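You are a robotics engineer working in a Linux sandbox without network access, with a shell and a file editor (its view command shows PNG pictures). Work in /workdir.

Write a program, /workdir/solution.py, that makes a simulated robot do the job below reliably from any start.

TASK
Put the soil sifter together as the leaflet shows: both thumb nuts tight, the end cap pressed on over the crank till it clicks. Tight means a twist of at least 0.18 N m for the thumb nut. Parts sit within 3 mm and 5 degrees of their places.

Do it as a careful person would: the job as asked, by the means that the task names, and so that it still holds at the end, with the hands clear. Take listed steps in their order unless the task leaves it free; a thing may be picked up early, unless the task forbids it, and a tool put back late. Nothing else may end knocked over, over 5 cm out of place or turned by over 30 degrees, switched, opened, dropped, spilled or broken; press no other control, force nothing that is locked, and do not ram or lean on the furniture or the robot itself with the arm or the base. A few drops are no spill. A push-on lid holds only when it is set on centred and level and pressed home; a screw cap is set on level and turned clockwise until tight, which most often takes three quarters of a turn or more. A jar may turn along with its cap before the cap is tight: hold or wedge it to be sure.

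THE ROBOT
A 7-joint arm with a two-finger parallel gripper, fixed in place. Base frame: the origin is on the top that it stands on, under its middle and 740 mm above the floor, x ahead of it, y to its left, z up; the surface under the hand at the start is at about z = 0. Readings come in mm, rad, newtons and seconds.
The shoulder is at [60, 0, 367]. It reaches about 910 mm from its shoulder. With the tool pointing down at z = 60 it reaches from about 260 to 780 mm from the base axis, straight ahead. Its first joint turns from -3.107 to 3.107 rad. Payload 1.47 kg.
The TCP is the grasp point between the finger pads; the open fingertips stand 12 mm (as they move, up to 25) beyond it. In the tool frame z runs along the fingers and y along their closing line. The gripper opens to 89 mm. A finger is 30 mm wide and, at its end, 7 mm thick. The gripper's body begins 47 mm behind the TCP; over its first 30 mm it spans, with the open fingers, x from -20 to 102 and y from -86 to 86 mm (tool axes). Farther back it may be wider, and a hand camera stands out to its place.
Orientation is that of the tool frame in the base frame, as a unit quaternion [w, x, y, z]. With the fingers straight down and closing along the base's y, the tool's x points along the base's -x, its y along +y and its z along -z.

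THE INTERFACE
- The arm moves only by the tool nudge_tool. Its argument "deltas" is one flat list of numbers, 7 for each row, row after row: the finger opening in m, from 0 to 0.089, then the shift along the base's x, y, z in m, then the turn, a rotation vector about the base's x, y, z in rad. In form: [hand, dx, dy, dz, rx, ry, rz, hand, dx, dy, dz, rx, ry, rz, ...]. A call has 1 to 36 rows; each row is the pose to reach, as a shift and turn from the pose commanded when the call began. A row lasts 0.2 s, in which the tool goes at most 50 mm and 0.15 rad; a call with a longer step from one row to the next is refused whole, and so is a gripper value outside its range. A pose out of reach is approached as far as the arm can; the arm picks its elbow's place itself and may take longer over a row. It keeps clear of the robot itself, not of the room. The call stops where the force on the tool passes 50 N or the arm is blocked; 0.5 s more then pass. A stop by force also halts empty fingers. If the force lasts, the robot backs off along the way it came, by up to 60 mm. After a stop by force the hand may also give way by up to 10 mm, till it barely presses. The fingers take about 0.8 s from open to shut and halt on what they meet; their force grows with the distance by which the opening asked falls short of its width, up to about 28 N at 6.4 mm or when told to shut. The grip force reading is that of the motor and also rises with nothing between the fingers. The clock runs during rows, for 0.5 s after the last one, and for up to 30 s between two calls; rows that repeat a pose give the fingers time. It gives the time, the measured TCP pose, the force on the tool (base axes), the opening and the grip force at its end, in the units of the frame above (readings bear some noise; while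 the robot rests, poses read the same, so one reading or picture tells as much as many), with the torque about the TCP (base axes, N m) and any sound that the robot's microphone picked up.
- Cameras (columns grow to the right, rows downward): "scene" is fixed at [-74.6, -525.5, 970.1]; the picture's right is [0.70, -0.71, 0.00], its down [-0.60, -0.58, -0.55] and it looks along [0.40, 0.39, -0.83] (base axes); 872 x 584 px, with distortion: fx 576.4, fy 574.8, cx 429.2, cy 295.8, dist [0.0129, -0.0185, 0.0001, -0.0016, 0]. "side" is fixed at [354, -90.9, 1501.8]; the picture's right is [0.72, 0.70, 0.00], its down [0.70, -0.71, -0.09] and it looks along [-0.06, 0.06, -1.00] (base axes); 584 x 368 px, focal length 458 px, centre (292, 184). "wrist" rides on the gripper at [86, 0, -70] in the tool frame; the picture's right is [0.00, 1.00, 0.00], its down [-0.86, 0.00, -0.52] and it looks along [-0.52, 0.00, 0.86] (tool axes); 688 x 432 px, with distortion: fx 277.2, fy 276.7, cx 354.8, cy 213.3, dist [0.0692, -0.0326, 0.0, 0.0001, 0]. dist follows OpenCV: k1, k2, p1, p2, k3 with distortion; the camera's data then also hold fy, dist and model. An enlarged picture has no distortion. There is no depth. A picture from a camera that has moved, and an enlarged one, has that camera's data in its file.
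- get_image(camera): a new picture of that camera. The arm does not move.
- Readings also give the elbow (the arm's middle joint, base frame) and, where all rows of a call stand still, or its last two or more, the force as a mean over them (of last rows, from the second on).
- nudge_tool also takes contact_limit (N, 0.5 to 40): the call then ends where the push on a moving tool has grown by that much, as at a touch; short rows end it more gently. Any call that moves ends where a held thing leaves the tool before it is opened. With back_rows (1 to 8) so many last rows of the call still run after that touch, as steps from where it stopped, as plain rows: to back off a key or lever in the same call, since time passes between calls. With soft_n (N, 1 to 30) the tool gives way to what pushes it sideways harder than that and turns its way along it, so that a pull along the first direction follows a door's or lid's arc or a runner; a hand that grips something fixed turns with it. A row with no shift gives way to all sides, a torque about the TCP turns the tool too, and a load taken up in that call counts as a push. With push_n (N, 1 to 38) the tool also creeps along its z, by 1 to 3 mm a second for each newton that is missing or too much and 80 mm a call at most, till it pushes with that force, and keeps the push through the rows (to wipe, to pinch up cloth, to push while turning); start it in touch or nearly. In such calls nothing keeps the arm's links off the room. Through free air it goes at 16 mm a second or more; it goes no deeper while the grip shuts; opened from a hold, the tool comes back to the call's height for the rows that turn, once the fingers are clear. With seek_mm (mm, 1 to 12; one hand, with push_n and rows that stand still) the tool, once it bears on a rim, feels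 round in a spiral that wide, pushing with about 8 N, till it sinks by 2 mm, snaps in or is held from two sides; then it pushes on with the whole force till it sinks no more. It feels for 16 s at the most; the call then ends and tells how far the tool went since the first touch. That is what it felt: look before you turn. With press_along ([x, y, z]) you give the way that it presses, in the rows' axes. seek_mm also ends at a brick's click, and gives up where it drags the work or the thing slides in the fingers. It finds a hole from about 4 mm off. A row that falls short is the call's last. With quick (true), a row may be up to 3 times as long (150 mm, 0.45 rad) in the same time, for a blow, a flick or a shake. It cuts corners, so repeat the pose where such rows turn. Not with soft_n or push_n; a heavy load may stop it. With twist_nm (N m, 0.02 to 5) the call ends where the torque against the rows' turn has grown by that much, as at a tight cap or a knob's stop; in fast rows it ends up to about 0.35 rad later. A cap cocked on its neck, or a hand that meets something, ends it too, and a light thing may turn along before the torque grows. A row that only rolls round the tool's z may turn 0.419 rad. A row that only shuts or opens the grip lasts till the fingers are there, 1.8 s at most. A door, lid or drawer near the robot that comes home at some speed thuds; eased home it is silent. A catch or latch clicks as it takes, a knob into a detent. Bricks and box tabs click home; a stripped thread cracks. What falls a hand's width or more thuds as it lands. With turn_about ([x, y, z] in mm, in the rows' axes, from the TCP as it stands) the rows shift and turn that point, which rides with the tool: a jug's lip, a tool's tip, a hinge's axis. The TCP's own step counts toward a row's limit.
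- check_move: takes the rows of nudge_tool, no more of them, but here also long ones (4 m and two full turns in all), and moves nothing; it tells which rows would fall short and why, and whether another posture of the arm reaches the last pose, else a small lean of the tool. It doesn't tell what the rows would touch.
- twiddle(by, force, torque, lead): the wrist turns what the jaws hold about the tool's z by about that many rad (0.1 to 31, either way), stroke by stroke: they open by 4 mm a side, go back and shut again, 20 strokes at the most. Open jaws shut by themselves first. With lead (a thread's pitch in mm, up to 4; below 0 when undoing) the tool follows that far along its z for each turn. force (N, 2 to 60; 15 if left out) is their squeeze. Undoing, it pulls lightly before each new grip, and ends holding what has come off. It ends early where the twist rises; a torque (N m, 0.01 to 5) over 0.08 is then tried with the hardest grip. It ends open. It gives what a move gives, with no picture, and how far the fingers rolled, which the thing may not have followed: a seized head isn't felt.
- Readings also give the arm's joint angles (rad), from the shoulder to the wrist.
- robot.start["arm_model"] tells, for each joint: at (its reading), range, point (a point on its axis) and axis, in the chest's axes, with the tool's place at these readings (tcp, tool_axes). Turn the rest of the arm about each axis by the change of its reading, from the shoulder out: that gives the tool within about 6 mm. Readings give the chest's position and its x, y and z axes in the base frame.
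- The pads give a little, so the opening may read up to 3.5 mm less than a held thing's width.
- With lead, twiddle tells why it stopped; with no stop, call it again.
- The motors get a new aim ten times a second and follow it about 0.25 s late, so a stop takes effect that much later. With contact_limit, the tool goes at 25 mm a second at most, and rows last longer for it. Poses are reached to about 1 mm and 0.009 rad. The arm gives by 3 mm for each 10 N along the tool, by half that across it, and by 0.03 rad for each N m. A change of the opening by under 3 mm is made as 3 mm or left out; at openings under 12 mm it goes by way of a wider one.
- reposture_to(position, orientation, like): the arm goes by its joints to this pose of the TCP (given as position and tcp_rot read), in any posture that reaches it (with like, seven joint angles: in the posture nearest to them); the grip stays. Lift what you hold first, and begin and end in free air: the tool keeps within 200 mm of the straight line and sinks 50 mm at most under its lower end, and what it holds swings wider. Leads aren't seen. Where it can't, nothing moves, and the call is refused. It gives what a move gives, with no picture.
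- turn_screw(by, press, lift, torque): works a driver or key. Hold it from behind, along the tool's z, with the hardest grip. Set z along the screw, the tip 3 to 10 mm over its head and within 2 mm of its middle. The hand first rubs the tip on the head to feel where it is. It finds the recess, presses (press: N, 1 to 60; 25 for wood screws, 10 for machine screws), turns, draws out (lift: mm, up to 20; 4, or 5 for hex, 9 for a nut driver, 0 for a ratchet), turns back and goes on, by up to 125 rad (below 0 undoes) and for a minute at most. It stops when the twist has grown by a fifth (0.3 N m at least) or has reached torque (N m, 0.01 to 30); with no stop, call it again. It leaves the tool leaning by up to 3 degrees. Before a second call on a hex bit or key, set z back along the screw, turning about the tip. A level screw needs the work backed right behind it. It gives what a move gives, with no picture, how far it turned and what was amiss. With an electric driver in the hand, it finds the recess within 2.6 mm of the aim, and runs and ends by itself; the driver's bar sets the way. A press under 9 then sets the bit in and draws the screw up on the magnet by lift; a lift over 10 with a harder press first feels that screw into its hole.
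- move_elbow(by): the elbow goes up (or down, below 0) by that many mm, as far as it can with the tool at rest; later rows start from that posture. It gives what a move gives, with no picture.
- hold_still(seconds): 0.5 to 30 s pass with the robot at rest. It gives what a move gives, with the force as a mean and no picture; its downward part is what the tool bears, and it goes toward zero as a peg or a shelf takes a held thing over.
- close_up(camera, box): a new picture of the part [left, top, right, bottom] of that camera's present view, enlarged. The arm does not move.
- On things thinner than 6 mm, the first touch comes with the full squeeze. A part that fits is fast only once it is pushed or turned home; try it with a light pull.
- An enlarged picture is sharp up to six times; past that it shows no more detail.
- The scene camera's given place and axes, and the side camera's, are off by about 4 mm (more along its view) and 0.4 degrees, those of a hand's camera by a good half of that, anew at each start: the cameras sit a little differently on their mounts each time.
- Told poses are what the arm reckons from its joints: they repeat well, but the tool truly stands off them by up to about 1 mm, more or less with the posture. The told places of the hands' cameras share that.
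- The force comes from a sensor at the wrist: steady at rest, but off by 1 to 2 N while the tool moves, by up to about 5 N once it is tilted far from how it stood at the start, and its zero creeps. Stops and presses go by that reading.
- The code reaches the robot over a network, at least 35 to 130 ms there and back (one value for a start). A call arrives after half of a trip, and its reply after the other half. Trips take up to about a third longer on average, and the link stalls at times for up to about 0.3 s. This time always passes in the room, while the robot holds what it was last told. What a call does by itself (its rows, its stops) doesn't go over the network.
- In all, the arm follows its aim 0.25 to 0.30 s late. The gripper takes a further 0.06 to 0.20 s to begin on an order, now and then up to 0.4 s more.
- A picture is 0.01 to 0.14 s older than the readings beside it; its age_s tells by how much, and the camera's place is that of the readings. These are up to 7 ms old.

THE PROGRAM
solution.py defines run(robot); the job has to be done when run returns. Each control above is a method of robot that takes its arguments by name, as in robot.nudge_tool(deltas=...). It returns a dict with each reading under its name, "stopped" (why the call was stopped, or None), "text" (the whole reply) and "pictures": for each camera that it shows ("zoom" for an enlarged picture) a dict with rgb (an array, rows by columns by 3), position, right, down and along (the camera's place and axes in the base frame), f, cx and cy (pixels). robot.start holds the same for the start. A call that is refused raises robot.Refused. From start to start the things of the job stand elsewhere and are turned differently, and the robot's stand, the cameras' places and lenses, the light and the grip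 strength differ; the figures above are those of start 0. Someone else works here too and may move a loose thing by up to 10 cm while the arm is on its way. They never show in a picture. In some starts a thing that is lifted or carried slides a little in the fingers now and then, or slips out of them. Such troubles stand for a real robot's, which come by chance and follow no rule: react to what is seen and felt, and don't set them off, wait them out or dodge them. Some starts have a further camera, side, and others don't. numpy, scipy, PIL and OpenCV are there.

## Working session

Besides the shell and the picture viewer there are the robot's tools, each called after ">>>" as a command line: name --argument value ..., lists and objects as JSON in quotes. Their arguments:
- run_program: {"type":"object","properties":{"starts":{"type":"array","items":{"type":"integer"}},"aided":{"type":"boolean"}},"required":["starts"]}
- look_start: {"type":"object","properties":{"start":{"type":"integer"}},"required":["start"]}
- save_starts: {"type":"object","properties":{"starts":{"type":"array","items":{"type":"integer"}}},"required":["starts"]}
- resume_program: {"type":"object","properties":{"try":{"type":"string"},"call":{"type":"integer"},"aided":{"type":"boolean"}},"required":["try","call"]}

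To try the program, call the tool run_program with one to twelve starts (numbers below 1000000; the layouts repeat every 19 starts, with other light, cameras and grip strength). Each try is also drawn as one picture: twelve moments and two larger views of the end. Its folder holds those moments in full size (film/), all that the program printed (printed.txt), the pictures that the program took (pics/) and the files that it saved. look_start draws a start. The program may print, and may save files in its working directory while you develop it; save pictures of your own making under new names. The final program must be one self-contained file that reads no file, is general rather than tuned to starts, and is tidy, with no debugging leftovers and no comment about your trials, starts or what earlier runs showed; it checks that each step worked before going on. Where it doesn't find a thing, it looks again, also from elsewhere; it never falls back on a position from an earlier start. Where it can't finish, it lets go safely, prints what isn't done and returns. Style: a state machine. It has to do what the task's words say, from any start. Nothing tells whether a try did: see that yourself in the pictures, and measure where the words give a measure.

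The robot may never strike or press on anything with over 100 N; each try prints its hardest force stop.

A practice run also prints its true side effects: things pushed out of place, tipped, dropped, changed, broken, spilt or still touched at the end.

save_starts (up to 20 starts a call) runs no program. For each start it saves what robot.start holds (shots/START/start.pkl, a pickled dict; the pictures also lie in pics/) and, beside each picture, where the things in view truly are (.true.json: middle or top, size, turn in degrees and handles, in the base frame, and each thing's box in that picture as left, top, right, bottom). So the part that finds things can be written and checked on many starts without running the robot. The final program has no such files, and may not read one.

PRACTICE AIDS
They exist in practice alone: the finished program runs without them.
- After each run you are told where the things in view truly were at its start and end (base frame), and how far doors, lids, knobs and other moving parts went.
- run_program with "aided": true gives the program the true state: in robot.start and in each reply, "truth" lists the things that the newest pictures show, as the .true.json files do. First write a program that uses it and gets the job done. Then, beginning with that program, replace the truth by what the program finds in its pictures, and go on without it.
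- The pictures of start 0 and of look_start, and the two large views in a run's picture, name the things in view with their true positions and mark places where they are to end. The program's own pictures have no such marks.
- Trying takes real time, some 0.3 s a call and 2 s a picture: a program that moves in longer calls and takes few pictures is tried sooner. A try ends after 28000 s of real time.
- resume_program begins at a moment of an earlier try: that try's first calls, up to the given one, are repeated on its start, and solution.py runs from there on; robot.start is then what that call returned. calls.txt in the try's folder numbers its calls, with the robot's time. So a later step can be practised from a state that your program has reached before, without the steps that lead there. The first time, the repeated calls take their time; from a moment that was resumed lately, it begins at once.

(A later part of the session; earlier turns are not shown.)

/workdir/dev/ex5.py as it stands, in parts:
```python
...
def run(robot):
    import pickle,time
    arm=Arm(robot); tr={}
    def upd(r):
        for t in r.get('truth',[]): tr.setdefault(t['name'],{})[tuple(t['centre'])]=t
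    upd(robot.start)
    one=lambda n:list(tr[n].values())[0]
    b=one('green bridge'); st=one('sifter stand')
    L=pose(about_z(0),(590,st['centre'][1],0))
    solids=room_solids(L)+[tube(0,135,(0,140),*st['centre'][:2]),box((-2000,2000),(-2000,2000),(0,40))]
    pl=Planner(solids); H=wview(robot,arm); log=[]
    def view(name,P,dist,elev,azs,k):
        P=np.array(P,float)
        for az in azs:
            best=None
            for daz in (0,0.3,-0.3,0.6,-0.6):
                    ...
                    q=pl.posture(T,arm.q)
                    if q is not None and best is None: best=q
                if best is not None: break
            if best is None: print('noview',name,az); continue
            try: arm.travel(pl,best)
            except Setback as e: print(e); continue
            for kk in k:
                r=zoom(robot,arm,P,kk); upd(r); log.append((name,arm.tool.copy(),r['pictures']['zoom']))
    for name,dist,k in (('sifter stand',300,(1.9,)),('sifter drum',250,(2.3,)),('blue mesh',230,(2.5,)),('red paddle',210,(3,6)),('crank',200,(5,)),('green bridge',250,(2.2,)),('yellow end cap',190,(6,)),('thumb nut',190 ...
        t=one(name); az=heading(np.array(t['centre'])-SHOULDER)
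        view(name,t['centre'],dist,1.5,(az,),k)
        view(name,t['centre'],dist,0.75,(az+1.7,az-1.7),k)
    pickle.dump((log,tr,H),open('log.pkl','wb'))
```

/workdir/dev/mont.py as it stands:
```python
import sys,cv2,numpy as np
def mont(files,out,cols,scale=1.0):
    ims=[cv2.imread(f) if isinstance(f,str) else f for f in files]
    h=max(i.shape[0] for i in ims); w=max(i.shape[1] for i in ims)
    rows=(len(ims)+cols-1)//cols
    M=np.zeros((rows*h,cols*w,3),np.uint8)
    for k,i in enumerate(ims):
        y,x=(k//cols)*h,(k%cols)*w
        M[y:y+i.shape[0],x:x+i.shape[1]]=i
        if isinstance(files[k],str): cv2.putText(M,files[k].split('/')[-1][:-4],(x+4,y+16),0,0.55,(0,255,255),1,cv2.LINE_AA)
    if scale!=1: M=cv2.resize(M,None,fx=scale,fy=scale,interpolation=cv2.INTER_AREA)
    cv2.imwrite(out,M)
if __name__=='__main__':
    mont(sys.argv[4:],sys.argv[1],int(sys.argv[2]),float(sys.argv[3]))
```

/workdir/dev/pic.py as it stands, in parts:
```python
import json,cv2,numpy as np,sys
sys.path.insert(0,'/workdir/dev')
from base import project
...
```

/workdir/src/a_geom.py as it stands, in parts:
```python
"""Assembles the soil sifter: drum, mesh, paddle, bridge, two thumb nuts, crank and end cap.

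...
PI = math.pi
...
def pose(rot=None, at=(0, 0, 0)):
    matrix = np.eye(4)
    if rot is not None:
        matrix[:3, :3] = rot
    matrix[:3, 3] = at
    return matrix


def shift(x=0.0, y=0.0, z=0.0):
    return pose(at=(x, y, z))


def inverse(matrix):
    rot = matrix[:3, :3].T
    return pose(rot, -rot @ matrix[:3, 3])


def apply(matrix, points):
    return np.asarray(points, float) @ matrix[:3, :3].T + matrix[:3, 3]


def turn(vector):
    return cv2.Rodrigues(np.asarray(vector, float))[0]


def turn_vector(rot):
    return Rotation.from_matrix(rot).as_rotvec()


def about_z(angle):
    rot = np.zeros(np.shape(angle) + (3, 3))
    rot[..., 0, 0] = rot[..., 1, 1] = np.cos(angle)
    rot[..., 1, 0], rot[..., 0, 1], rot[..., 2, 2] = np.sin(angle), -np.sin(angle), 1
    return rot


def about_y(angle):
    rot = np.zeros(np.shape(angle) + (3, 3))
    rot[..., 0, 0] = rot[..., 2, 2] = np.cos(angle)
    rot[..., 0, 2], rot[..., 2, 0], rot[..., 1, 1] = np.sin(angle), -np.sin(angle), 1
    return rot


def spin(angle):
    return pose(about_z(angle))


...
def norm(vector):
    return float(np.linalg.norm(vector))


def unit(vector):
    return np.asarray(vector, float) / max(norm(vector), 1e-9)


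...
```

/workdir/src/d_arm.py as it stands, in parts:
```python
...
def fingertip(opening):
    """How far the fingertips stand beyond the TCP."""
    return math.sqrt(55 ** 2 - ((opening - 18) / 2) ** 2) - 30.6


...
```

View /tmp/a.png

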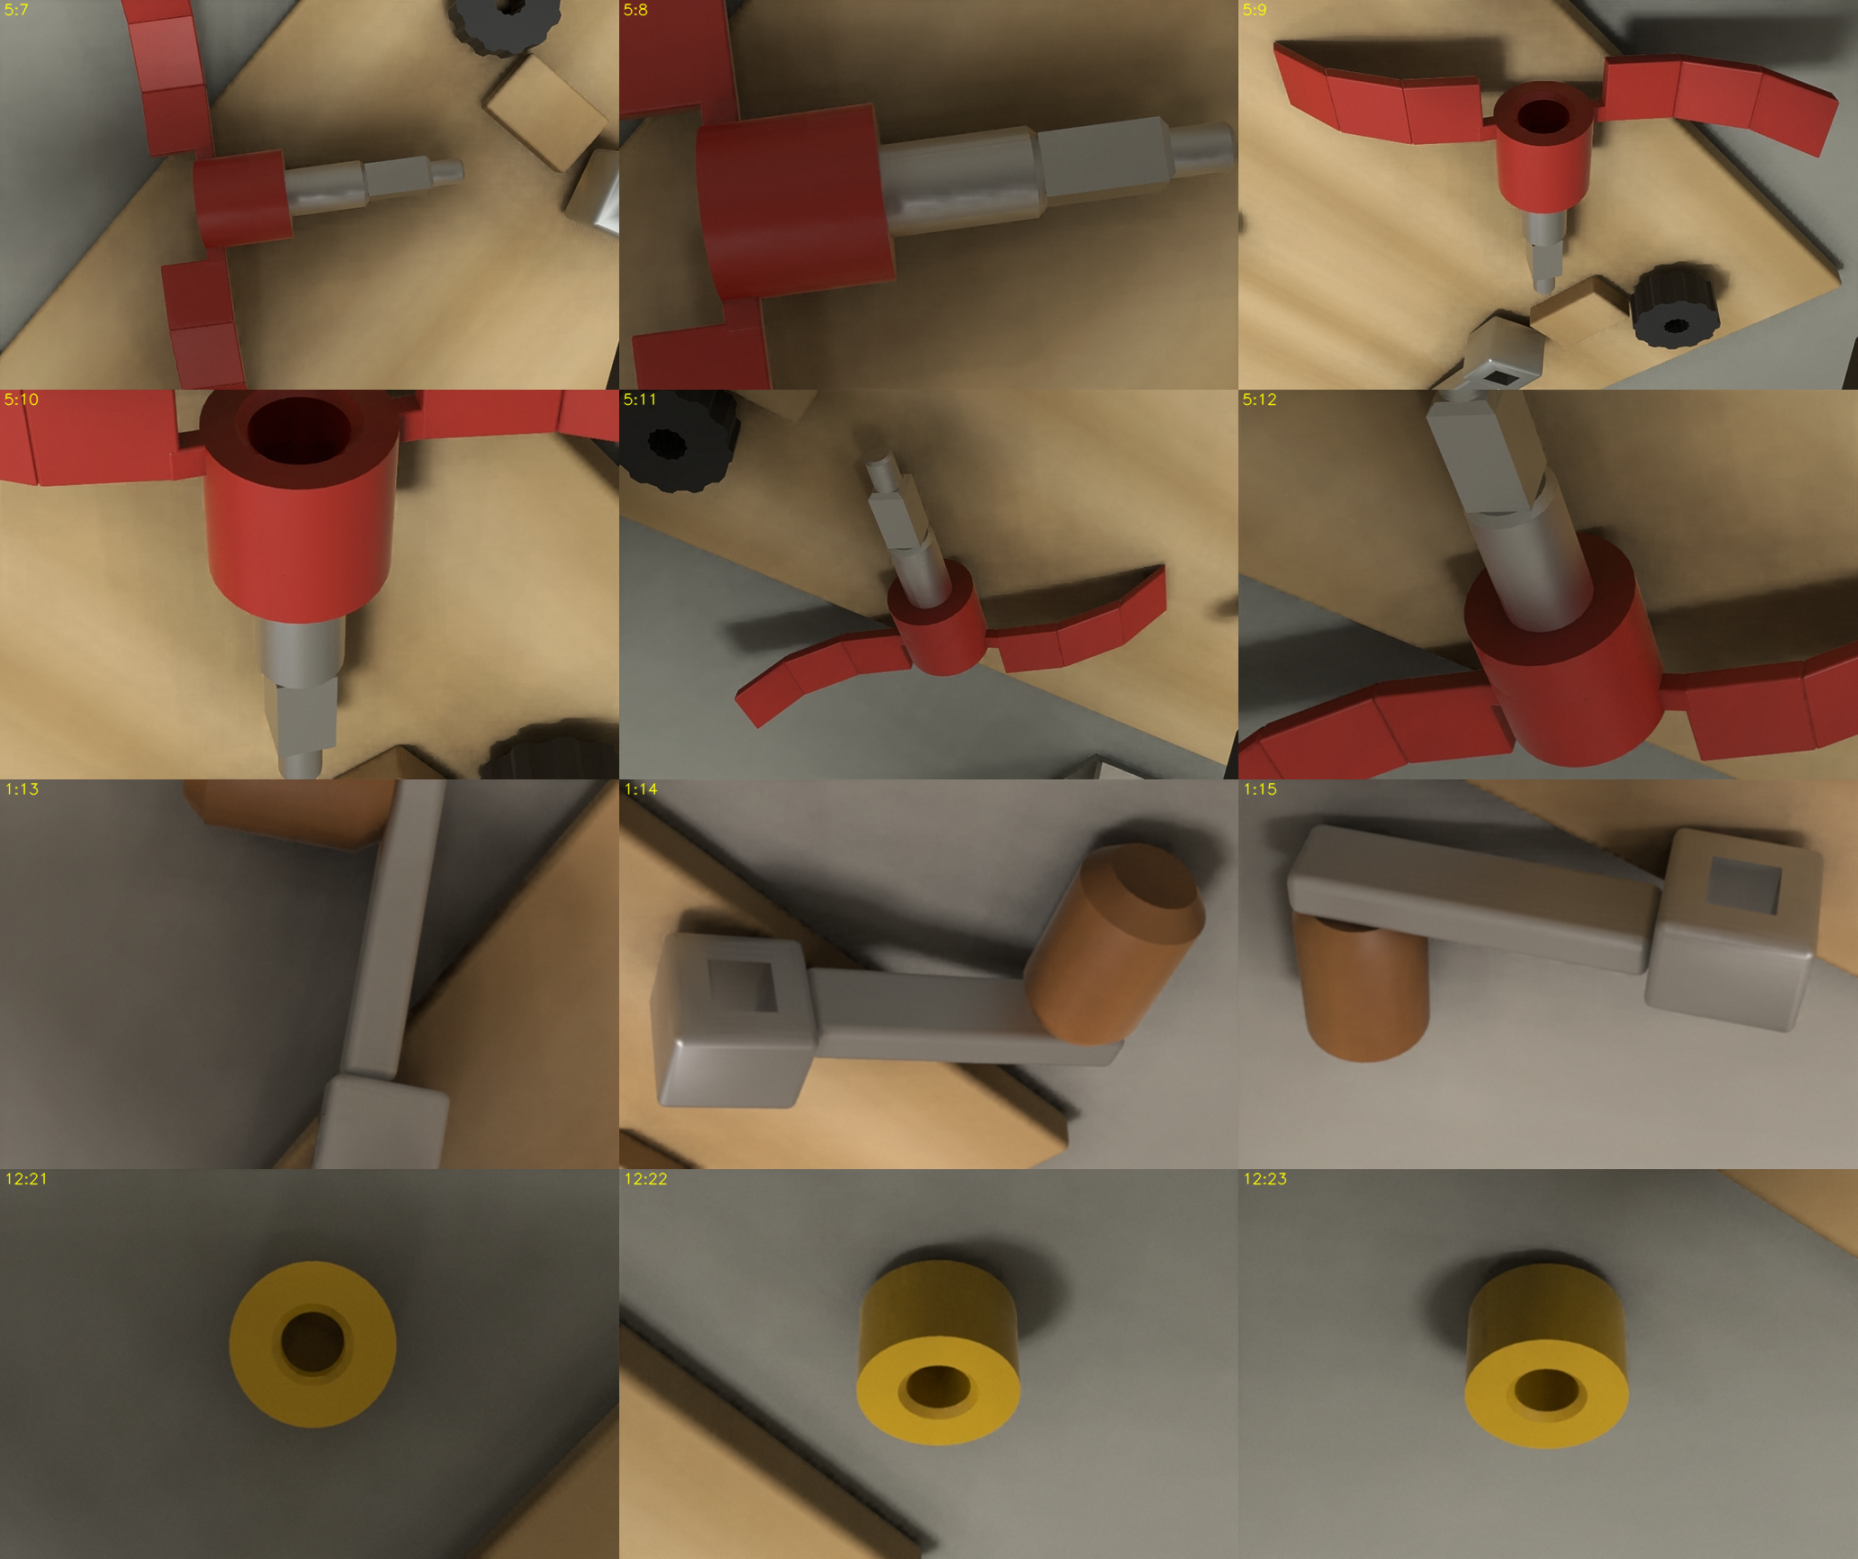

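```bash
cd /workdir; cat > src/b_shape.py <<'EOF'


# ---------------------------------------------------------------- shapes

class Shape:
    """A surface of flat four-cornered faces, with the edges that a camera may see of it."""

    def __init__(self, faces=(), edges=(), sides=(), creased=()):
        self.faces = np.reshape(faces, (-1, 4, 3)).astype(float)
        self.edges = np.reshape(edges, (-1, 2, 3)).astype(float)
        self.sides = np.reshape(sides, (-1, 2, 3)).astype(float)
        self.creased = np.array(creased, bool).ravel()

    def __add__(self, other):
        return Shape(*(np.concatenate([getattr(self, k), getattr(other, k)]) for k in ("faces", "edges", "sides", "creased")))

    def moved(self, matrix):
        return Shape(apply(matrix, self.faces), apply(matrix, self.edges), self.sides @ matrix[:3, :3].T, self.creased)

    def bare(self):
        """The same surface as a mere screen, without edges."""
        return Shape(self.faces)


def normals(faces):
    out = np.cross(faces[..., 2, :] - faces[..., 0, :], faces[..., 3, :] - faces[..., 1, :])
    return out / np.maximum(np.linalg.norm(out, axis=-1, keepdims=True), 1e-12)


def loft(rings):
    """The surface through rings of points; each runs anticlockwise, and they rise on the outer side."""
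    rings = np.asarray(rings, float)
    onward = np.roll(rings, -1, 1)
    faces = np.stack([rings[:-1], onward[:-1], onward[1:], rings[1:]], 2)
    out = normals(faces)
    edges = np.concatenate([np.stack([rings[1:-1], onward[1:-1]], 2), np.stack([rings[:-1], rings[1:]], 2)])
    sides = np.concatenate([np.stack([out[:-1], out[1:]], 2), np.stack([np.roll(out, 1, 1), out], 2)])
    return Shape(faces, edges, sides, (sides[..., 0, :] * sides[..., 1, :]).sum(-1) < 0.85)


def circle(radius, count=32):
    angles = np.arange(count) * 2 * PI / count
    return radius * np.c_[np.cos(angles), np.sin(angles)]


def at_height(outline, z):
    return np.c_[outline, np.full(len(outline), z)]


def lathe(profile, count=32, x=0.0):
    """A turned surface; the profile of (radius, height) runs outward below and inward on top."""
    return loft([at_height(circle(r, count) + (x, 0), z) for r, z in profile])


def prism(outline, low, high):
    outline = np.asarray(outline, float)
    middle = np.tile(outline.mean(0), (len(outline), 1))
    return loft([at_height(middle, low), at_height(outline, low), at_height(outline, high), at_height(middle, high)])


def oblong(xs, ys):
    return np.array([(xs[0], ys[0]), (xs[1], ys[0]), (xs[1], ys[1]), (xs[0], ys[1])], float)


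def block(xs, ys, zs):
    return prism(oblong(xs, ys), *zs)


def mouth(outline, z, facing):
    """The rim of a hole in a face that looks up (1) or down (-1)."""
    points = at_height(outline, z)
    return Shape((), np.stack([points, np.roll(points, -1, 0)], 1), np.tile(facing * Z, (len(points), 2, 1)), [True] * len(points))


def slab(a, b, thickness, low, high):
    """An upright plate between two points of the plane."""
    a, b = np.asarray(a, float), np.asarray(b, float)
    across = unit([a[1] - b[1], b[0] - a[0]]) * thickness / 2
    return prism([a - across, b - across, b + across, a + across], low, high)


def repeated(shape, count):
    return sum((shape.moved(spin(2 * PI * i / count)) for i in range(1, count)), shape)


def finger_shape(opening):
    """A screen, a little too large, for what the fingers hide from the hand camera."""
    tip, inner = fingertip(opening), opening / 2
    finger = (block((-16, 16), (inner - 0.2, inner + 8.5), (tip - 42, tip + 0.6))
              + block((-10, 10), (inner + 7, inner + 15), (tip - 44, tip - 7))
              + block((-16, 16), (inner - 6, inner + 22), (tip - 70, tip - 37)))
    return repeated(finger, 2).bare()
EOF
cat > src/c_vision.py <<'EOF'


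# ---------------------------------------------------------------- seeing

class View:
    """A picture without distortion and the place from which it was taken."""

    def __init__(self, picture, mount=None, screen=None):
        axes = np.stack([picture["right"], picture["down"], picture["along"]], 1)
        self.told = pose(Rotation.from_matrix(axes).as_matrix(), picture["position"])
        self.camera = self.told if mount is None else self.told @ mount
        self.focal, self.centre = picture["f"], np.array([picture["cx"], picture["cy"]]) - 0.5
        self.rgb = picture["rgb"]
        self.size = np.array(self.rgb.shape[1::-1])
        self.screen = screen or Shape()
        self.tone = np.log(cv2.GaussianBlur(self.rgb.astype(np.float32), (0, 0), 0.8) + 25)

    def local(self, points):
        return (points - self.camera[:3, 3]) @ self.camera[:3, :3]

    def pixels(self, local):
        return self.focal * local[..., :2] / np.maximum(local[..., 2:], 1.0) + self.centre

    def project(self, points):
        return self.pixels(self.local(points))

    def ray(self, pixel):
        flat = (np.asarray(pixel, float) - self.centre) / self.focal
        return np.concatenate([flat, np.ones(flat.shape[:-1] + (1,))], -1) @ self.camera[:3, :3].T

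    def on_level(self, pixel, z):
        ray = self.ray(pixel)
        return self.camera[:3, 3] + ray * (z - self.camera[2, 3]) / np.minimum(ray[..., 2:], -1e-6)

    def shows(self, pixels, border=0):
        return ((pixels > border) & (pixels < self.size - 1 - border)).all(-1)

    def grain(self, point):
        """Millimetres to a pixel at a point."""
        return max(self.local(point)[2], 1.0) / self.focal

    def facing(self, faces):
        local = self.local(faces)
        return local[((normals(local) * local[:, 0]).sum(1) < 0) & (local[..., 2].min(1) > 5)]

    def silhouette(self, shape):
        mask = np.zeros(self.rgb.shape[:2], np.uint8)
        for corners in np.clip(self.pixels(self.facing(shape.faces)) * 8, -1e6, 1e6).astype(np.int32):
            cv2.fillConvexPoly(mask, corners, 1, cv2.LINE_8, 3)
        return mask > 0

    def hidden(self, points, faces):
        """Which points lie behind any of the faces."""
        local, faces = self.local(points), self.facing(faces)
        spots, corners = self.pixels(local).astype(np.float32), self.pixels(faces).astype(np.float32)
        low, high = corners.min(1), corners.max(1)
        u, v = spots[:, :1], spots[:, 1:]
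        point, face = np.nonzero((u >= low[:, 0]) & (u <= high[:, 0]) & (v >= low[:, 1]) & (v <= high[:, 1]))
        rim, to_spot = (np.roll(corners, -1, 1) - corners)[face], spots[point, None] - corners[face]
        inside = (rim[..., 0] * to_spot[..., 1] - rim[..., 1] * to_spot[..., 0] <= 1e-3).all(1)
        point, face = point[inside], face[inside]
        out = normals(faces)[face]
        share = (out * faces[face, 0]).sum(1) / np.minimum((out * local[point]).sum(1), -1e-9)
        behind = np.zeros(len(points), bool)
        behind[point[(1 - share) * local[point, 2] > 0.6]] = True
        return behind

    def outline(self, shape, others, most):
        """Points on the visible edges of a shape: their places, edges, shares along them and picture normals."""
        front = ((self.camera[:3, 3] - shape.edges.mean(1))[:, None] * shape.sides).sum(-1) > 0
        ends = self.local(shape.edges)
        live = np.nonzero(((front[:, 0] != front[:, 1]) | (shape.creased & front.any(1))) & (ends[..., 2].min(1) > 5))[0]
        ends = self.pixels(ends[live])
        run = ends[:, 1] - ends[:, 0]
        length = np.linalg.norm(run, axis=1) + 1e-9
        weight = np.minimum(length, 900) * (self.shows(ends, -100).any(1) | (length > 200))
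        total = np.cumsum(np.r_[0, weight])
        marks = np.arange(0.5, total[-1], max(3.0, total[-1] / most))
        slot = np.searchsorted(total, marks) - 1
        edge, share = live[slot], (marks - total[slot]) / weight[slot]
        points = shape.edges[edge, 0] + share[:, None] * (shape.edges[edge, 1] - shape.edges[edge, 0])
        across = np.c_[-run[slot, 1], run[slot, 0]] / length[slot, None]
        keep = np.nonzero(self.shows(self.project(points), 5))[0]
        keep = keep[~self.hidden(points[keep], np.concatenate([shape.faces, others.faces, self.screen.faces]))]
        return points[keep], edge[keep], share[keep], across[keep]

    def steps(self, pixels, across, reach, count=4):
        """The strongest steps of tone along each normal: their offsets in pixels and their weights."""
        offsets = np.arange(-reach - 2, reach + 3, dtype=np.float32)
        line = pixels[:, None] + offsets[:, None] * across[:, None]
        along = np.c_[across[:, 1], -across[:, 0]][:, None]
        lanes = [cv2.remap(self.tone, (line + k * along).astype(np.float32), None, cv2.INTER_LINEAR,
                           borderMode=cv2.BORDER_REPLICATE) for k in (-2, 0, 2)]
        tone = sum(lanes) / 3
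        slope = np.linalg.norm(tone[:, 2:] - tone[:, :-2], axis=-1) / 2
        sideways = np.linalg.norm(lanes[2] - lanes[0], axis=-1)[:, 2:-2] / 4
        left, middle, right = slope[:, :-2], slope[:, 1:-1], slope[:, 2:]
        strength = np.where((middle > left) & (middle >= right), np.maximum(middle - 1.5 * sideways - 0.004, 0), 0)
        fine = offsets[2:-2] + 0.5 * (left - right) / np.minimum(left - 2 * middle + right, -1e-9)
        best = np.argsort(-strength * (1 - 0.5 * (offsets[2:-2] / reach) ** 2), axis=1)[:, :count]
        strength = np.take_along_axis(strength, best, 1)
        return np.clip(np.take_along_axis(fine, best, 1), -reach - 1, reach + 1), strength / (strength + 0.025)


class Match:
    """The edge points of a posed shape in one view, with the picture's steps near them."""

    def __init__(self, view, shape, place, others, reach, most):
        points, self.edge, self.share, self.across = view.outline(shape.moved(place), others, most)
        self.view, self.points = view, apply(inverse(place), points)
        self.grain = view.grain(points.mean(0)) if len(points) else 1.0
        if len(points):
            pixels = view.project(points)
            offsets, self.weights = view.steps(pixels, self.across, int(np.clip(reach / self.grain, 3, 60)))
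            self.marks = offsets + (pixels * self.across).sum(1)[:, None]

    def misses(self, place):
        return self.marks - (self.view.project(apply(place, self.points)) * self.across).sum(1)[:, None]

    def pull(self, place, spread):
        """For each point: the miss in mm, its weight, and its slope against a shift of the point."""
        misses = self.misses(place)
        belief = self.weights * np.exp(-0.5 * (misses / max(spread / self.grain, 0.8)) ** 2)
        total = belief.sum(1)
        local = self.view.local(apply(place, self.points))
        slope = np.c_[self.across, -(self.across * local[:, :2]).sum(1) / local[:, 2]] * self.view.focal / local[:, 2:]
        return self.grain * (belief * misses).sum(1) / (total + 1e-9), total / (total + 0.25), self.grain * slope

    def support(self, place):
        return (np.minimum(1, 2 * self.weights) * np.exp(-0.5 * (self.misses(place) / max(0.3 / self.grain, 1.1)) ** 2)).max(1)


def fit(shape, place, views, reaches=(6, 3, 1.5), slack=(20, 20, 20, 1, 1, 1), others=None, most=500, pivot=None, axes=None):
    """Moves a shape until its edges lie on those of the pictures; gives its pose and the share of edges that agree.

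    slack tells how far it may shift (mm) and turn (rad) about the pivot, along the given axes.
    """
    others, begin = others or Shape(), place
    pivot = shape.faces.mean((0, 1)) if pivot is None else pivot
    axes = np.eye(3) if axes is None else axes
    frame = np.kron(np.eye(2), axes)
    stiffness = frame @ np.diag(1 / np.square(slack)) @ frame.T
    for reach in reaches:
        matches = [Match(view, shape, place, others, reach, most) for view in views]
        matches = [match for match in matches if len(match.points) > 5]
        if not matches:
            return place, 0.0
        for spread in reach * np.array([0.6, 0.45, 0.35, 0.25, 0.18, 0.13]):
            middle = apply(place, pivot)
            drift = np.r_[middle - apply(begin, pivot), turn_vector(place[:3, :3] @ begin[:3, :3].T)]
            matrix, vector = stiffness.copy(), -stiffness @ drift
            for match in matches:
                miss, weight, slope = match.pull(place, spread)
                slope = slope @ match.view.camera[:3, :3].T
                rows = np.c_[slope, np.cross(apply(place, match.points) - middle, slope)]
                weight = weight * min(1.0, 150 / len(weight)) / (0.5 + spread) ** 2
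                matrix += rows.T @ (rows * weight[:, None])
                vector += rows.T @ (weight * miss)
            step = np.linalg.solve(matrix, vector)
            place = shift(*(middle + step[:3])) @ pose(turn(step[3:])) @ shift(*-middle) @ place
    return place, float(np.concatenate([match.support(place) for match in matches]).mean())


def calibrate(shape, place, views, mount):
    """Finds how the hand camera truly sits, from views of a shape that stands on the table."""
    stiffness = np.diag(1 / np.square([30, 30, 0.3, 0.002, 0.002, 1, 3, 3, 3, 0.006, 0.006, 0.006]))
    total = np.zeros(12)
    for reach in (8, 5, 3, 2, 1.2):
        matches = [Match(view, shape, place, Shape(), reach, 700) for view in views]
        for spread in reach * np.array([0.6, 0.45, 0.35, 0.25, 0.18, 0.13]):
            matrix, vector = stiffness.copy(), -stiffness @ total
            for match in (m for m in matches if len(m.points) > 5):
                miss, weight, slope = match.pull(place, spread)
                points, outer = apply(place, match.points), slope @ match.view.camera[:3, :3].T
                rows = np.c_[outer, np.cross(points - place[:3, 3], outer), -slope, -np.cross(match.view.local(points), slope)]
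                weight = weight * min(1.0, 100 / len(weight)) / (0.5 + spread) ** 2
                matrix += rows.T @ (rows * weight[:, None])
                vector += rows.T @ (weight * miss)
            step = np.linalg.solve(matrix, vector)
            total += step
            place = pose(turn(step[3:6]) @ place[:3, :3], place[:3, 3] + step[:3])
            mount = mount @ pose(turn(step[9:]), step[6:9])
            for view in views:
                view.camera = view.told @ mount
    return place, mount
EOF
cat > dev/lib.py <<'EOF'
import glob,pickle,sys,os,json,time
sys.path.insert(0,'/workdir/dev')
from mont import mont
for _f in sorted(glob.glob('/workdir/src/*.py')): exec(compile(open(_f).read(),_f,'exec'))
np.set_printoptions(precision=2,suppress=True,linewidth=200)
def overlay(view,shapes,label='',others=None,k=1):
    im=cv2.resize(view.rgb[:,:,::-1],None,fx=k,fy=k,interpolation=cv2.INTER_CUBIC)
    for sh in shapes:
        pts=view.outline(sh,others or Shape(),900)[0]
        for u,v in (view.project(pts)+0.5)*k-0.5: cv2.circle(im,(int(u*16),int(v*16)),10,(255,0,255),-1,cv2.LINE_AA,4)
    cv2.putText(im,label,(4,16),0,0.55,(0,255,255),1,cv2.LINE_AA)
    return im
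EOF
cat > dev/dims.py <<'EOF'
from lib import *
from types import SimpleNamespace as NS
def stand(d):
    post=block((d.px-d.pw,d.px+d.pw),(-d.pd,d.pd),(d.bt,d.pt))+lathe([(d.sr,d.pt),(d.sr,136-d.sc),(d.sr-d.sc,136),(0,136)],20,d.px)
    return block((-110,110),(-80,80),(0,d.bt))+lathe([(d.ro,d.bt),(d.ro,d.rt),(d.rc,d.rt),(d.ri,d.rt-d.ch),(d.ri,d.bt),(d.ri-5,d.bt)],64)+repeated(post,2)
def drum(d):
    spoke=block((-d.sw,d.sw),(d.hr-1,d.lr+1),(d.sb,d.st))
    return lathe([(d.lr,d.lt),(d.lr,0),(d.so,0),(d.so,d.fb),(79,d.fb),(79,d.ft),(d.wo,d.ft),(d.wo,52),(d.wi,52),(d.wi,d.lt),(d.lr,d.lt),(d.lr,d.lt-1)],64)+repeated(spoke,3)+lathe([(0,d.hb),(d.hr,d.hb),(d.hr,d.ht),(d.pr,d.ht),(d.pr,d.pt-d.pc),(d.pr-d.pc,d.pt),(0,d.pt)])
def mesh(d):
    return lathe([(d.ri,0),(71,0),(71,d.t),(d.ri,d.t),(d.ri,0)],64)+lathe([(d.hr,d.hb),(d.hr,20),(d.b,20),(d.b,5)])
def paddle(d):
    P=[(d.x0,d.y0),(d.x1,d.y1),(d.x2,d.y2),(d.x3,d.y3)]
    bl=sum((slab(a,b,d.th,0,d.bh) for a,b in zip(P,P[1:])),Shape())
    return repeated(bl,2)+lathe([(d.b,d.hb+8),(d.b,d.hb),(d.hr,d.hb),(d.hr,d.ht),(d.sr,d.ht),(d.sr,d.st-d.sc),(d.sr-d.sc,d.st),(0,d.st)])+block((-d.q,d.q),(-d.q,d.q),(d.st,d.qt))+lathe([(d.pr,d.qt),(d.pr,86-d.pc),(d.pr-d.pc,86),(0,86)],20)
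def bridge(d):
    c=circle(d.c,16); o=np.vstack([c[0:5]+(110-d.c,14-d.c),c[4:9]+(d.c-110,14-d.c),c[8:13]+(d.c-110,d.c-14),np.vstack([c[12:16],c[:1]])+(110-d.c,d.c-14)])
    s=prism(o,0,10)
    for x,r in((0,d.r0),(d.x,d.r1),(-d.x,d.r1)): s=s+mouth(circle(r)+(x,0),10,1)
    return s
def crank(d):
    return block((-d.h,d.h),(-d.h,d.h),(0,d.ht))+mouth(oblong((-d.q,d.q),(-d.q,d.q)),d.ht,1)+mouth(oblong((-d.q2,d.q2),(-d.q2,d.q2)),0,-1)+block((d.h,d.ae),(-d.aw,d.aw),(d.ab,d.at))+lathe([(0,d.kb),(d.kr-d.kc0,d.kb),(d.kr,d.kb+d.kc1),(d.kr,d.kt-d.kc),(d.kr2,d.kt),(0,d.kt)],32,d.kx)
def cap(d):
    return lathe([(d.b,8),(d.b,d.ch),(d.bc,0),(d.r,0),(d.r,d.t),(d.r2,16),(0,16)])
def nut(d):
    return lathe([(d.b0,5),(d.b0,0),(d.cr,0),(d.cr,d.ct),(d.r,d.ct),(d.r,16),(d.b,16),(d.b,10)])
M={'sifter stand':(stand,dict(px=96,pw=9,pd=12,bt=4,pt=118,sr=4,sc=1,ro=77,rt=64,rc=75,ri=73,ch=2)),
'sifter drum':(drum,dict(sw=3.5,hr=12,lr=66,sb=8,st=14,lt=14,so=72,fb=7,ft=10,wo=75,wi=72.5,hb=6,ht=14,pr=6,pt=46,pc=1.5)),
'blue mesh':(mesh,dict(ri=65,t=4,hr=12,hb=2,b=6.5)),
'red paddle':(paddle,dict(x0=15,y0=0,x1=31,y1=0,x2=47,y2=5,x3=61,y3=14,th=2,bh=17,b=6.5,hb=13,hr=12,ht=37,sr=6.5,st=59,sc=1,q=4.5,qt=77,pr=3.5,pc=1)),
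'green bridge':(bridge,dict(c=7,r0=7.2,x=96,r1=4.6)),
'crank':(crank,dict(h=11,ht=18,q=5,q2=5,ae=65,aw=7,ab=1,at=9,kb=10,kr=10,kc0=2,kc1=2,kt=48,kc=3,kr2=7,kx=57)),
'yellow end cap':(cap,dict(b=3.7,ch=1.2,bc=5,r=10,t=13,r2=7)),
'thumb nut':(nut,dict(b0=4.2,cr=8,ct=4,r=14,b=3.5))}
MID={'sifter stand':(0,0,68),'sifter drum':(0,0,26),'blue mesh':(0,0,10),'red paddle':(0,0,43),'green bridge':(0,0,5),'crank':(28,0,24),'yellow end cap':(0,0,8),'thumb nut':(0,0,8)}
def inits(name,t):
    c=np.array(t['centre'],float); yaw=math.radians(t['yaw']); tl=math.radians(t['tilt'])
    if tl<0.2: Rs=[about_z(yaw)@about_y(-tl)]
    elif tl>3: Rs=[about_y(PI)]
    else: Rs=[about_z(yaw+a)@turn(X*s*tl) for a in (0,) for s in (1,-1)]
    return [pose(R,c-R@MID[name]) for R in Rs]
def load(s,run='006'):
    log,tr,H=pickle.load(open(f'/workdir/runs/{run}_start{s}/log.pkl','rb'))
    V={}
    for n,T,p in log: V.setdefault(n,[]).append(View(p,screen=finger_shape(89).moved(T)))
    return V,tr
def solve(name,sets,d,reaches=(3,2,1.5,1,1),fixed=()):
    """sets: list of [views,place]; free per-view shifts soak up arm errors"""
    f=M[name][0]; keys=[k for k in d if k not in fixed]; d=dict(d)
    for reach in reaches:
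        sh=f(NS(**d)); dE=[(f(NS(**{**d,k:d[k]+0.01})).edges-sh.edges)/0.01 for k in keys]
        nv=sum(len(s[0]) for s in sets); n=len(keys)+6*len(sets)+3*nv
        A=np.diag([1/1.0**2]*len(keys)+[1/100,1/100,1/100,10,10,10]*len(sets)+[1/0.15**2]*3*nv); b=np.zeros(n); vi=0
        for si,(views,place) in enumerate(sets):
            for v in views:
                m=Match(v,sh,place,Shape(),reach,1500); vi+=1
                if len(m.points)<6: continue
                miss,w,sl=m.pull(place,reach*0.4); sl=sl@v.camera[:3,:3].T; J=np.zeros((len(w),n)); so=sl@place[:3,:3]
                for j,D in enumerate(dE): J[:,j]=((D[m.edge,0]*(1-m.share[:,None])+D[m.edge,1]*m.share[:,None])*so).sum(1)
                o=len(keys)+6*si; J[:,o:o+6]=np.c_[sl,np.cross(apply(place,m.points)-place[:3,3],sl)]
                o=len(keys)+6*len(sets)+3*(vi-1); J[:,o:o+3]=sl
                A+=J.T@(J*w[:,None]); b+=J.T@(w*miss)
        x=np.linalg.solve(A,b); vi=0
        for j,k in enumerate(keys): d[k]+=x[j]
        for si,s in enumerate(sets):
            o=len(keys)+6*si; s[1]=pose(turn(x[o+3:o+6])@s[1][:3,:3],s[1][:3,3]+x[o:o+3])
            for v in s[0]:
                o=len(keys)+6*len(sets)+3*vi; vi+=1; v.camera=shift(*-x[o:o+3])@v.camera
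    return d
EOF
cd dev; cat > t1.py <<'EOF'
from dims import *
ims=[]
for s in (5,1,12):
    V,tr=load(s); n='sifter stand'; sh=M[n][0](NS(**M[n][1])); t=time.time()
    p=inits(n,list(tr[n].values())[0])[0]
    p,sc=fit(sh,p,V[n],slack=(20,20,20,.01,.01,1)); print(p[:3,3],sc,time.time()-t)
    if s!=1: ims+=[overlay(v,[sh.moved(p)]) for v in V[n]]
mont(ims,'/tmp/a.png',3,0.95)
EOF
python3 t1.py
```

```text
[275.6  -91.15   4.02] 0.46489056572315507 0.04141950607299805
[ 327.   -119.05    1.3 ] 0.423596457378956 0.04874277114868164
[333.05 -74.76  -0.15] 0.4135987735763719 0.04210376739501953
```

View /tmp/a.png

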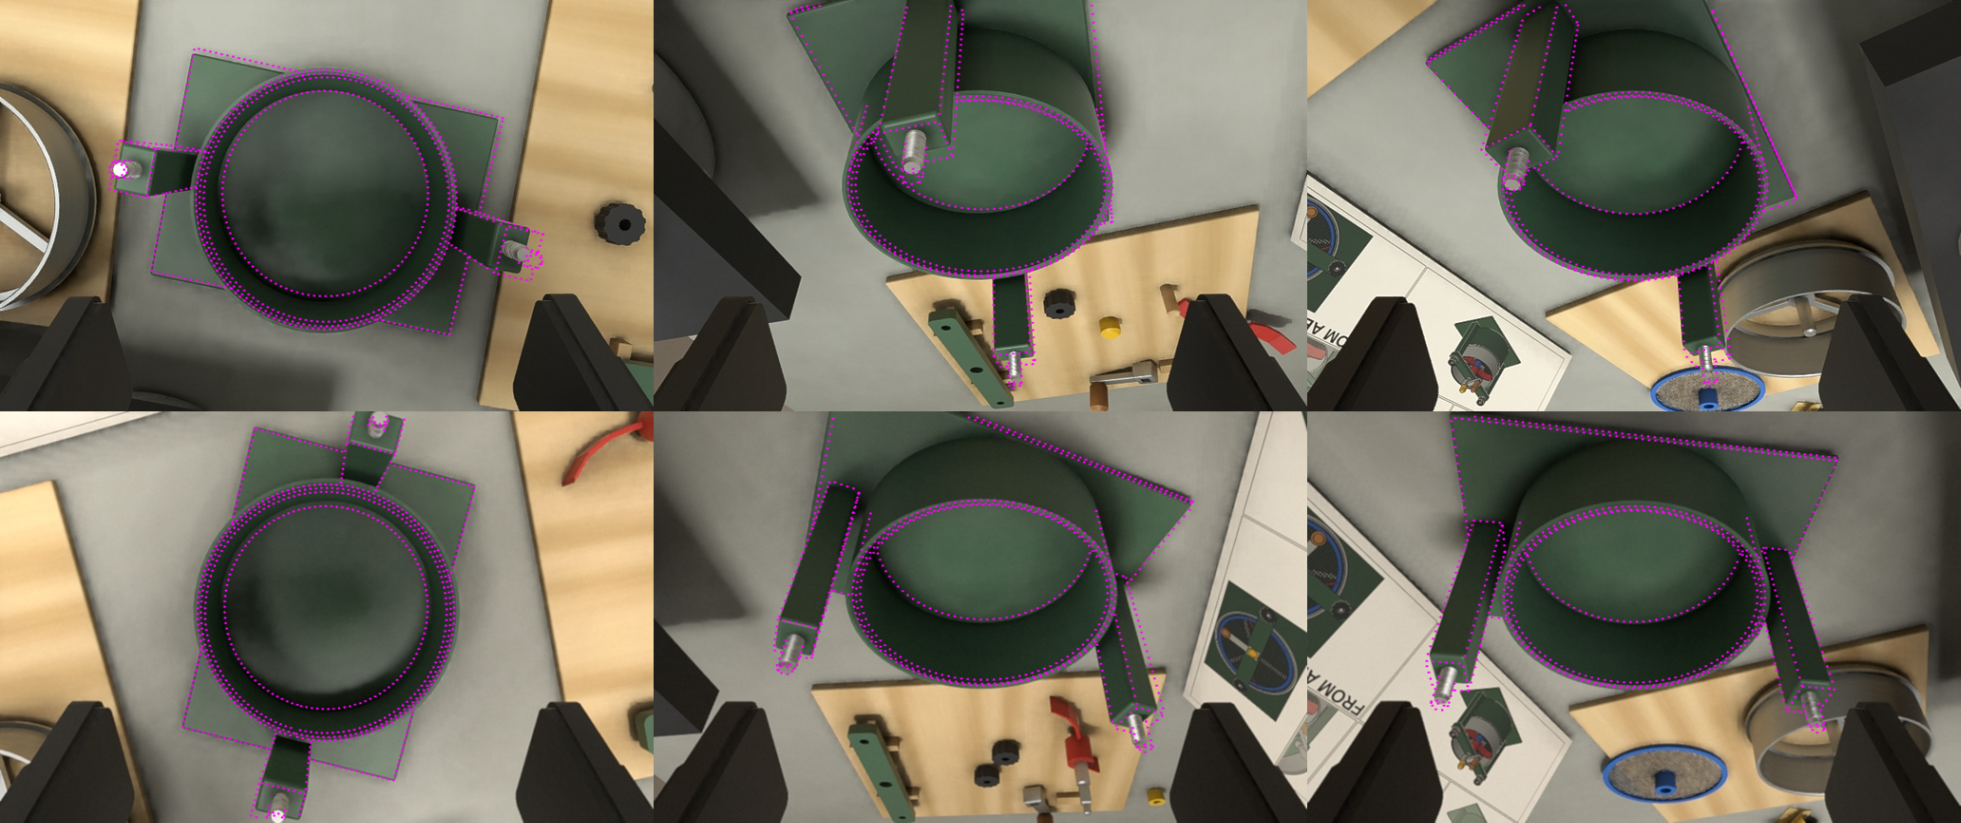

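```bash
cd /workdir/dev; sed -i 's/(d.sr,136-d.sc),(d.sr-d.sc,136),(0,136)/(d.sr,d.top-d.sc),(d.sr-d.sc,d.top),(0,d.top)/; s/dict(px=96,pw=9,pd=12,bt=4,pt=118,sr=4,sc=1,ro=77,rt=64,rc=75,ri=73,ch=2)/dict(px=95,pw=9,pd=11,bt=4,pt=118,sr=4,sc=1,ro=79,rt=64,rc=76,ri=74,ch=2,top=134)/' dims.py; cat > t2.py <<'EOF'
from dims import *
D={s:load(s) for s in (5,1,12)}
n='sifter stand'; d=M[n][1]; mounts={}
for it in range(5):
    sh=M[n][0](NS(**d)); sets=[]
    for s,(V,tr) in D.items():
        for v in V[n]: v.camera=v.told
        p=inits(n,list(tr[n].values())[0])[0]
        p,mt=calibrate(sh,p,V[n],np.eye(4)); mounts[s]=mt
        if it==4: print(s,p[:3,3],mt[:3,3],np.degrees(turn_vector(mt[:3,:3])),fit(sh,p,V[n],reaches=(1,))[1])
        sets.append([V[n],p])
    d=solve(n,sets,d,reaches=(3,2,1.5,1,1) if it<3 else (1.5,1,1)); print({k:round(float(v),2) for k,v in d.items()})
out={n:d}
ims=[overlay(v,[M[n][0](NS(**d)).moved(sets[2][1])]) for v in sets[2][0]]
for n in list(M)[1:]:
    d=M[n][1]; sh=M[n][0](NS(**d)); sets=[]
    for s,(V,tr) in D.items():
        for v in V[n]: v.camera=v.told@mounts[s]
        if len(V[n])<2: continue
        t=list(tr[n].values())[0]
        res=[fit(sh,p,V[n],reaches=(8,5,3,2),slack=(5,5,2,.05,.05,.1)) for p in inits(n,t)]
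        p,sc=max(res,key=lambda r:r[1]); sets.append([V[n],p])
    for it in range(3): d=solve(n,sets,d)
    d=solve(n,sets,d,reaches=(0.7,0.5,0.5)); out[n]=d; sh=M[n][0](NS(**d))
    print(n,{k:round(float(v),2) for k,v in d.items()},[(p[:3,3].round(1),round(fit(sh,p,V,reaches=(1,))[1],2)) for V,p in sets])
    pickle.dump([overlay(v,[sh.moved(p)],n) for V,p in sets for v in V],open(f'/tmp/ov_{n.split()[-1]}.pkl','wb'))
pickle.dump((out,mounts),open('dims.pkl','wb'))
L=lambda n:pickle.load(open(f'/tmp/ov_{n}.pkl','rb'))
mont([ims[1]]+L('drum')[-2:]+L('mesh')[-1:]+[L('paddle')[i] for i in (2,5,10)]+L('crank')[-2:],'/tmp/a.png',3,0.95)
EOF
python3 t2.py
```

```text
{'px': 94.18, 'pw': 8.36, 'pd': 11.45, 'bt': 0.06, 'pt': 111.98, 'sr': 3.86, 'sc': 0.86, 'ro': 78.86, 'rt': 60.13, 'rc': 75.27, 'ri': 75.39, 'ch': 0.39, 'top': 129.09}
{'px': 94.24, 'pw': 8.35, 'pd': 11.44, 'bt': 0.16, 'pt': 109.84, 'sr': 3.91, 'sc': 1.0, 'ro': 78.8, 'rt': 59.59, 'rc': 74.98, 'ri': 75.35, 'ch': 0.89, 'top': 128.73}
{'px': 94.27, 'pw': 8.34, 'pd': 11.42, 'bt': -0.01, 'pt': 109.55, 'sr': 3.94, 'sc': 1.09, 'ro': 78.82, 'rt': 59.48, 'rc': 74.92, 'ri': 75.38, 'ch': 0.97, 'top': 128.5}
{'px': 94.31, 'pw': 8.39, 'pd': 11.33, 'bt': 0.01, 'pt': 109.44, 'sr': 3.93, 'sc': 1.11, 'ro': 78.89, 'rt': 59.55, 'rc': 74.91, 'ri': 75.4, 'ch': 1.03, 'top': 128.43}
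5 [276.72 -89.92   0.45] [-0.52 -2.18  6.41] [0.2  0.2  0.08] 0.6630768388444064
1 [ 326.37 -118.98    0.31] [-0.3  -3.73  7.88] [-0.05  0.03  0.1 ] 0.630470693046645
12 [331.86 -75.33   0.27] [ 0.04 -3.22  5.09] [-0.04  0.12 -0.09] 0.6265575479439001
{'px': 94.33, 'pw': 8.43, 'pd': 11.33, 'bt': 0.04, 'pt': 109.49, 'sr': 3.96, 'sc': 1.08, 'ro': 78.92, 'rt': 59.61, 'rc': 74.92, 'ri': 75.46, 'ch': 1.12, 'top': 128.46}
sifter drum {'sw': 3.74, 'hr': 12.16, 'lr': 67.27, 'sb': 7.54, 'st': 12.73, 'lt': 13.44, 'so': 72.0, 'fb': 10.51, 'ft': 13.58, 'wo': 75.1, 'wi': 72.36, 'hb': 7.41, 'ht': 13.74, 'pr': 5.95, 'pt': 46.2, 'pc': -0.1} [(array([237.1, 115.4,   1.9]), 0.77), (array([238.7, 179. ,   2.3]), 0.76)]
blue mesh {'ri': 64.87, 't': 4.46, 'hr': 12.1, 'hb': 2.0, 'b': 6.28} [(array([397.7, 303.3,   2.3]), 0.93), (array([433.8, 247.3,   4. ]), 0.92), (array([427.2, 242.8,   1.9]), 0.66)]
red paddle {'x0': 15.65, 'y0': -0.0, 'x1': 33.18, 'y1': 3.04, 'x2': 50.49, 'y2': 12.33, 'x3': 62.6, 'y3': 26.4, 'th': 2.88, 'bh': 17.71, 'b': 7.96, 'hb': 12.82, 'hr': 12.47, 'ht': 36.83, 'sr': 6.51, 'st': 58.87, 'sc': 1.23, 'q': 4.53, 'qt': 75.67, 'pr': 3.54, 'pc': 0.76} [(array([ 463.4, -374. ,   14.4]), 0.79), (array([ 439.7, -388.2,    2.1]), 0.59), (array([ 394.5, -318.6,    3.5]), 0.63)]
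green bridge {'c': 6.49, 'r0': 6.99, 'x': 94.07, 'r1': 4.38} [(array([ 192.3, -381.3,   14.2]), 0.96), (array([ 200.6, -426.3,   14.8]), 0.92), (array([ 185.8, -371.3,   14.9]), 0.92)]
crank {'h': 10.81, 'ht': 16.82, 'q': 4.96, 'q2': 5.07, 'ae': 64.82, 'aw': 7.01, 'ab': 1.97, 'at': 11.31, 'kb': 10.29, 'kr': 9.74, 'kc0': 1.79, 'kc1': 1.58, 'kt': 50.85, 'kc': 1.11, 'kr2': 9.51, 'kx': 56.71} [(array([ 367.4, -465.5,    4.4]), 0.69), (array([ 463.6, -502.3,   15.1]), 0.35), (array([ 343.7, -455.7,    5. ]), 0.54)]
yellow end cap {'b': 3.93, 'ch': 0.93, 'bc': 4.9, 'r': 9.96, 't': 12.96, 'r2': 6.99} [(array([ 337.6, -356.2,    2.9]), 0.73), (array([ 315.5, -539.7,    1.9]), 0.67), (array([ 492.3, -498.1,    9.3]), 0.7)]
thumb nut {'b0': 4.58, 'cr': 8.0, 'ct': 2.68, 'r': 14.48, 'b': 4.14} [(array([ 280.7, -366.5,    1.3]), 0.54), (array([ 320.1, -343.8,    1.4]), 0.42)]
```

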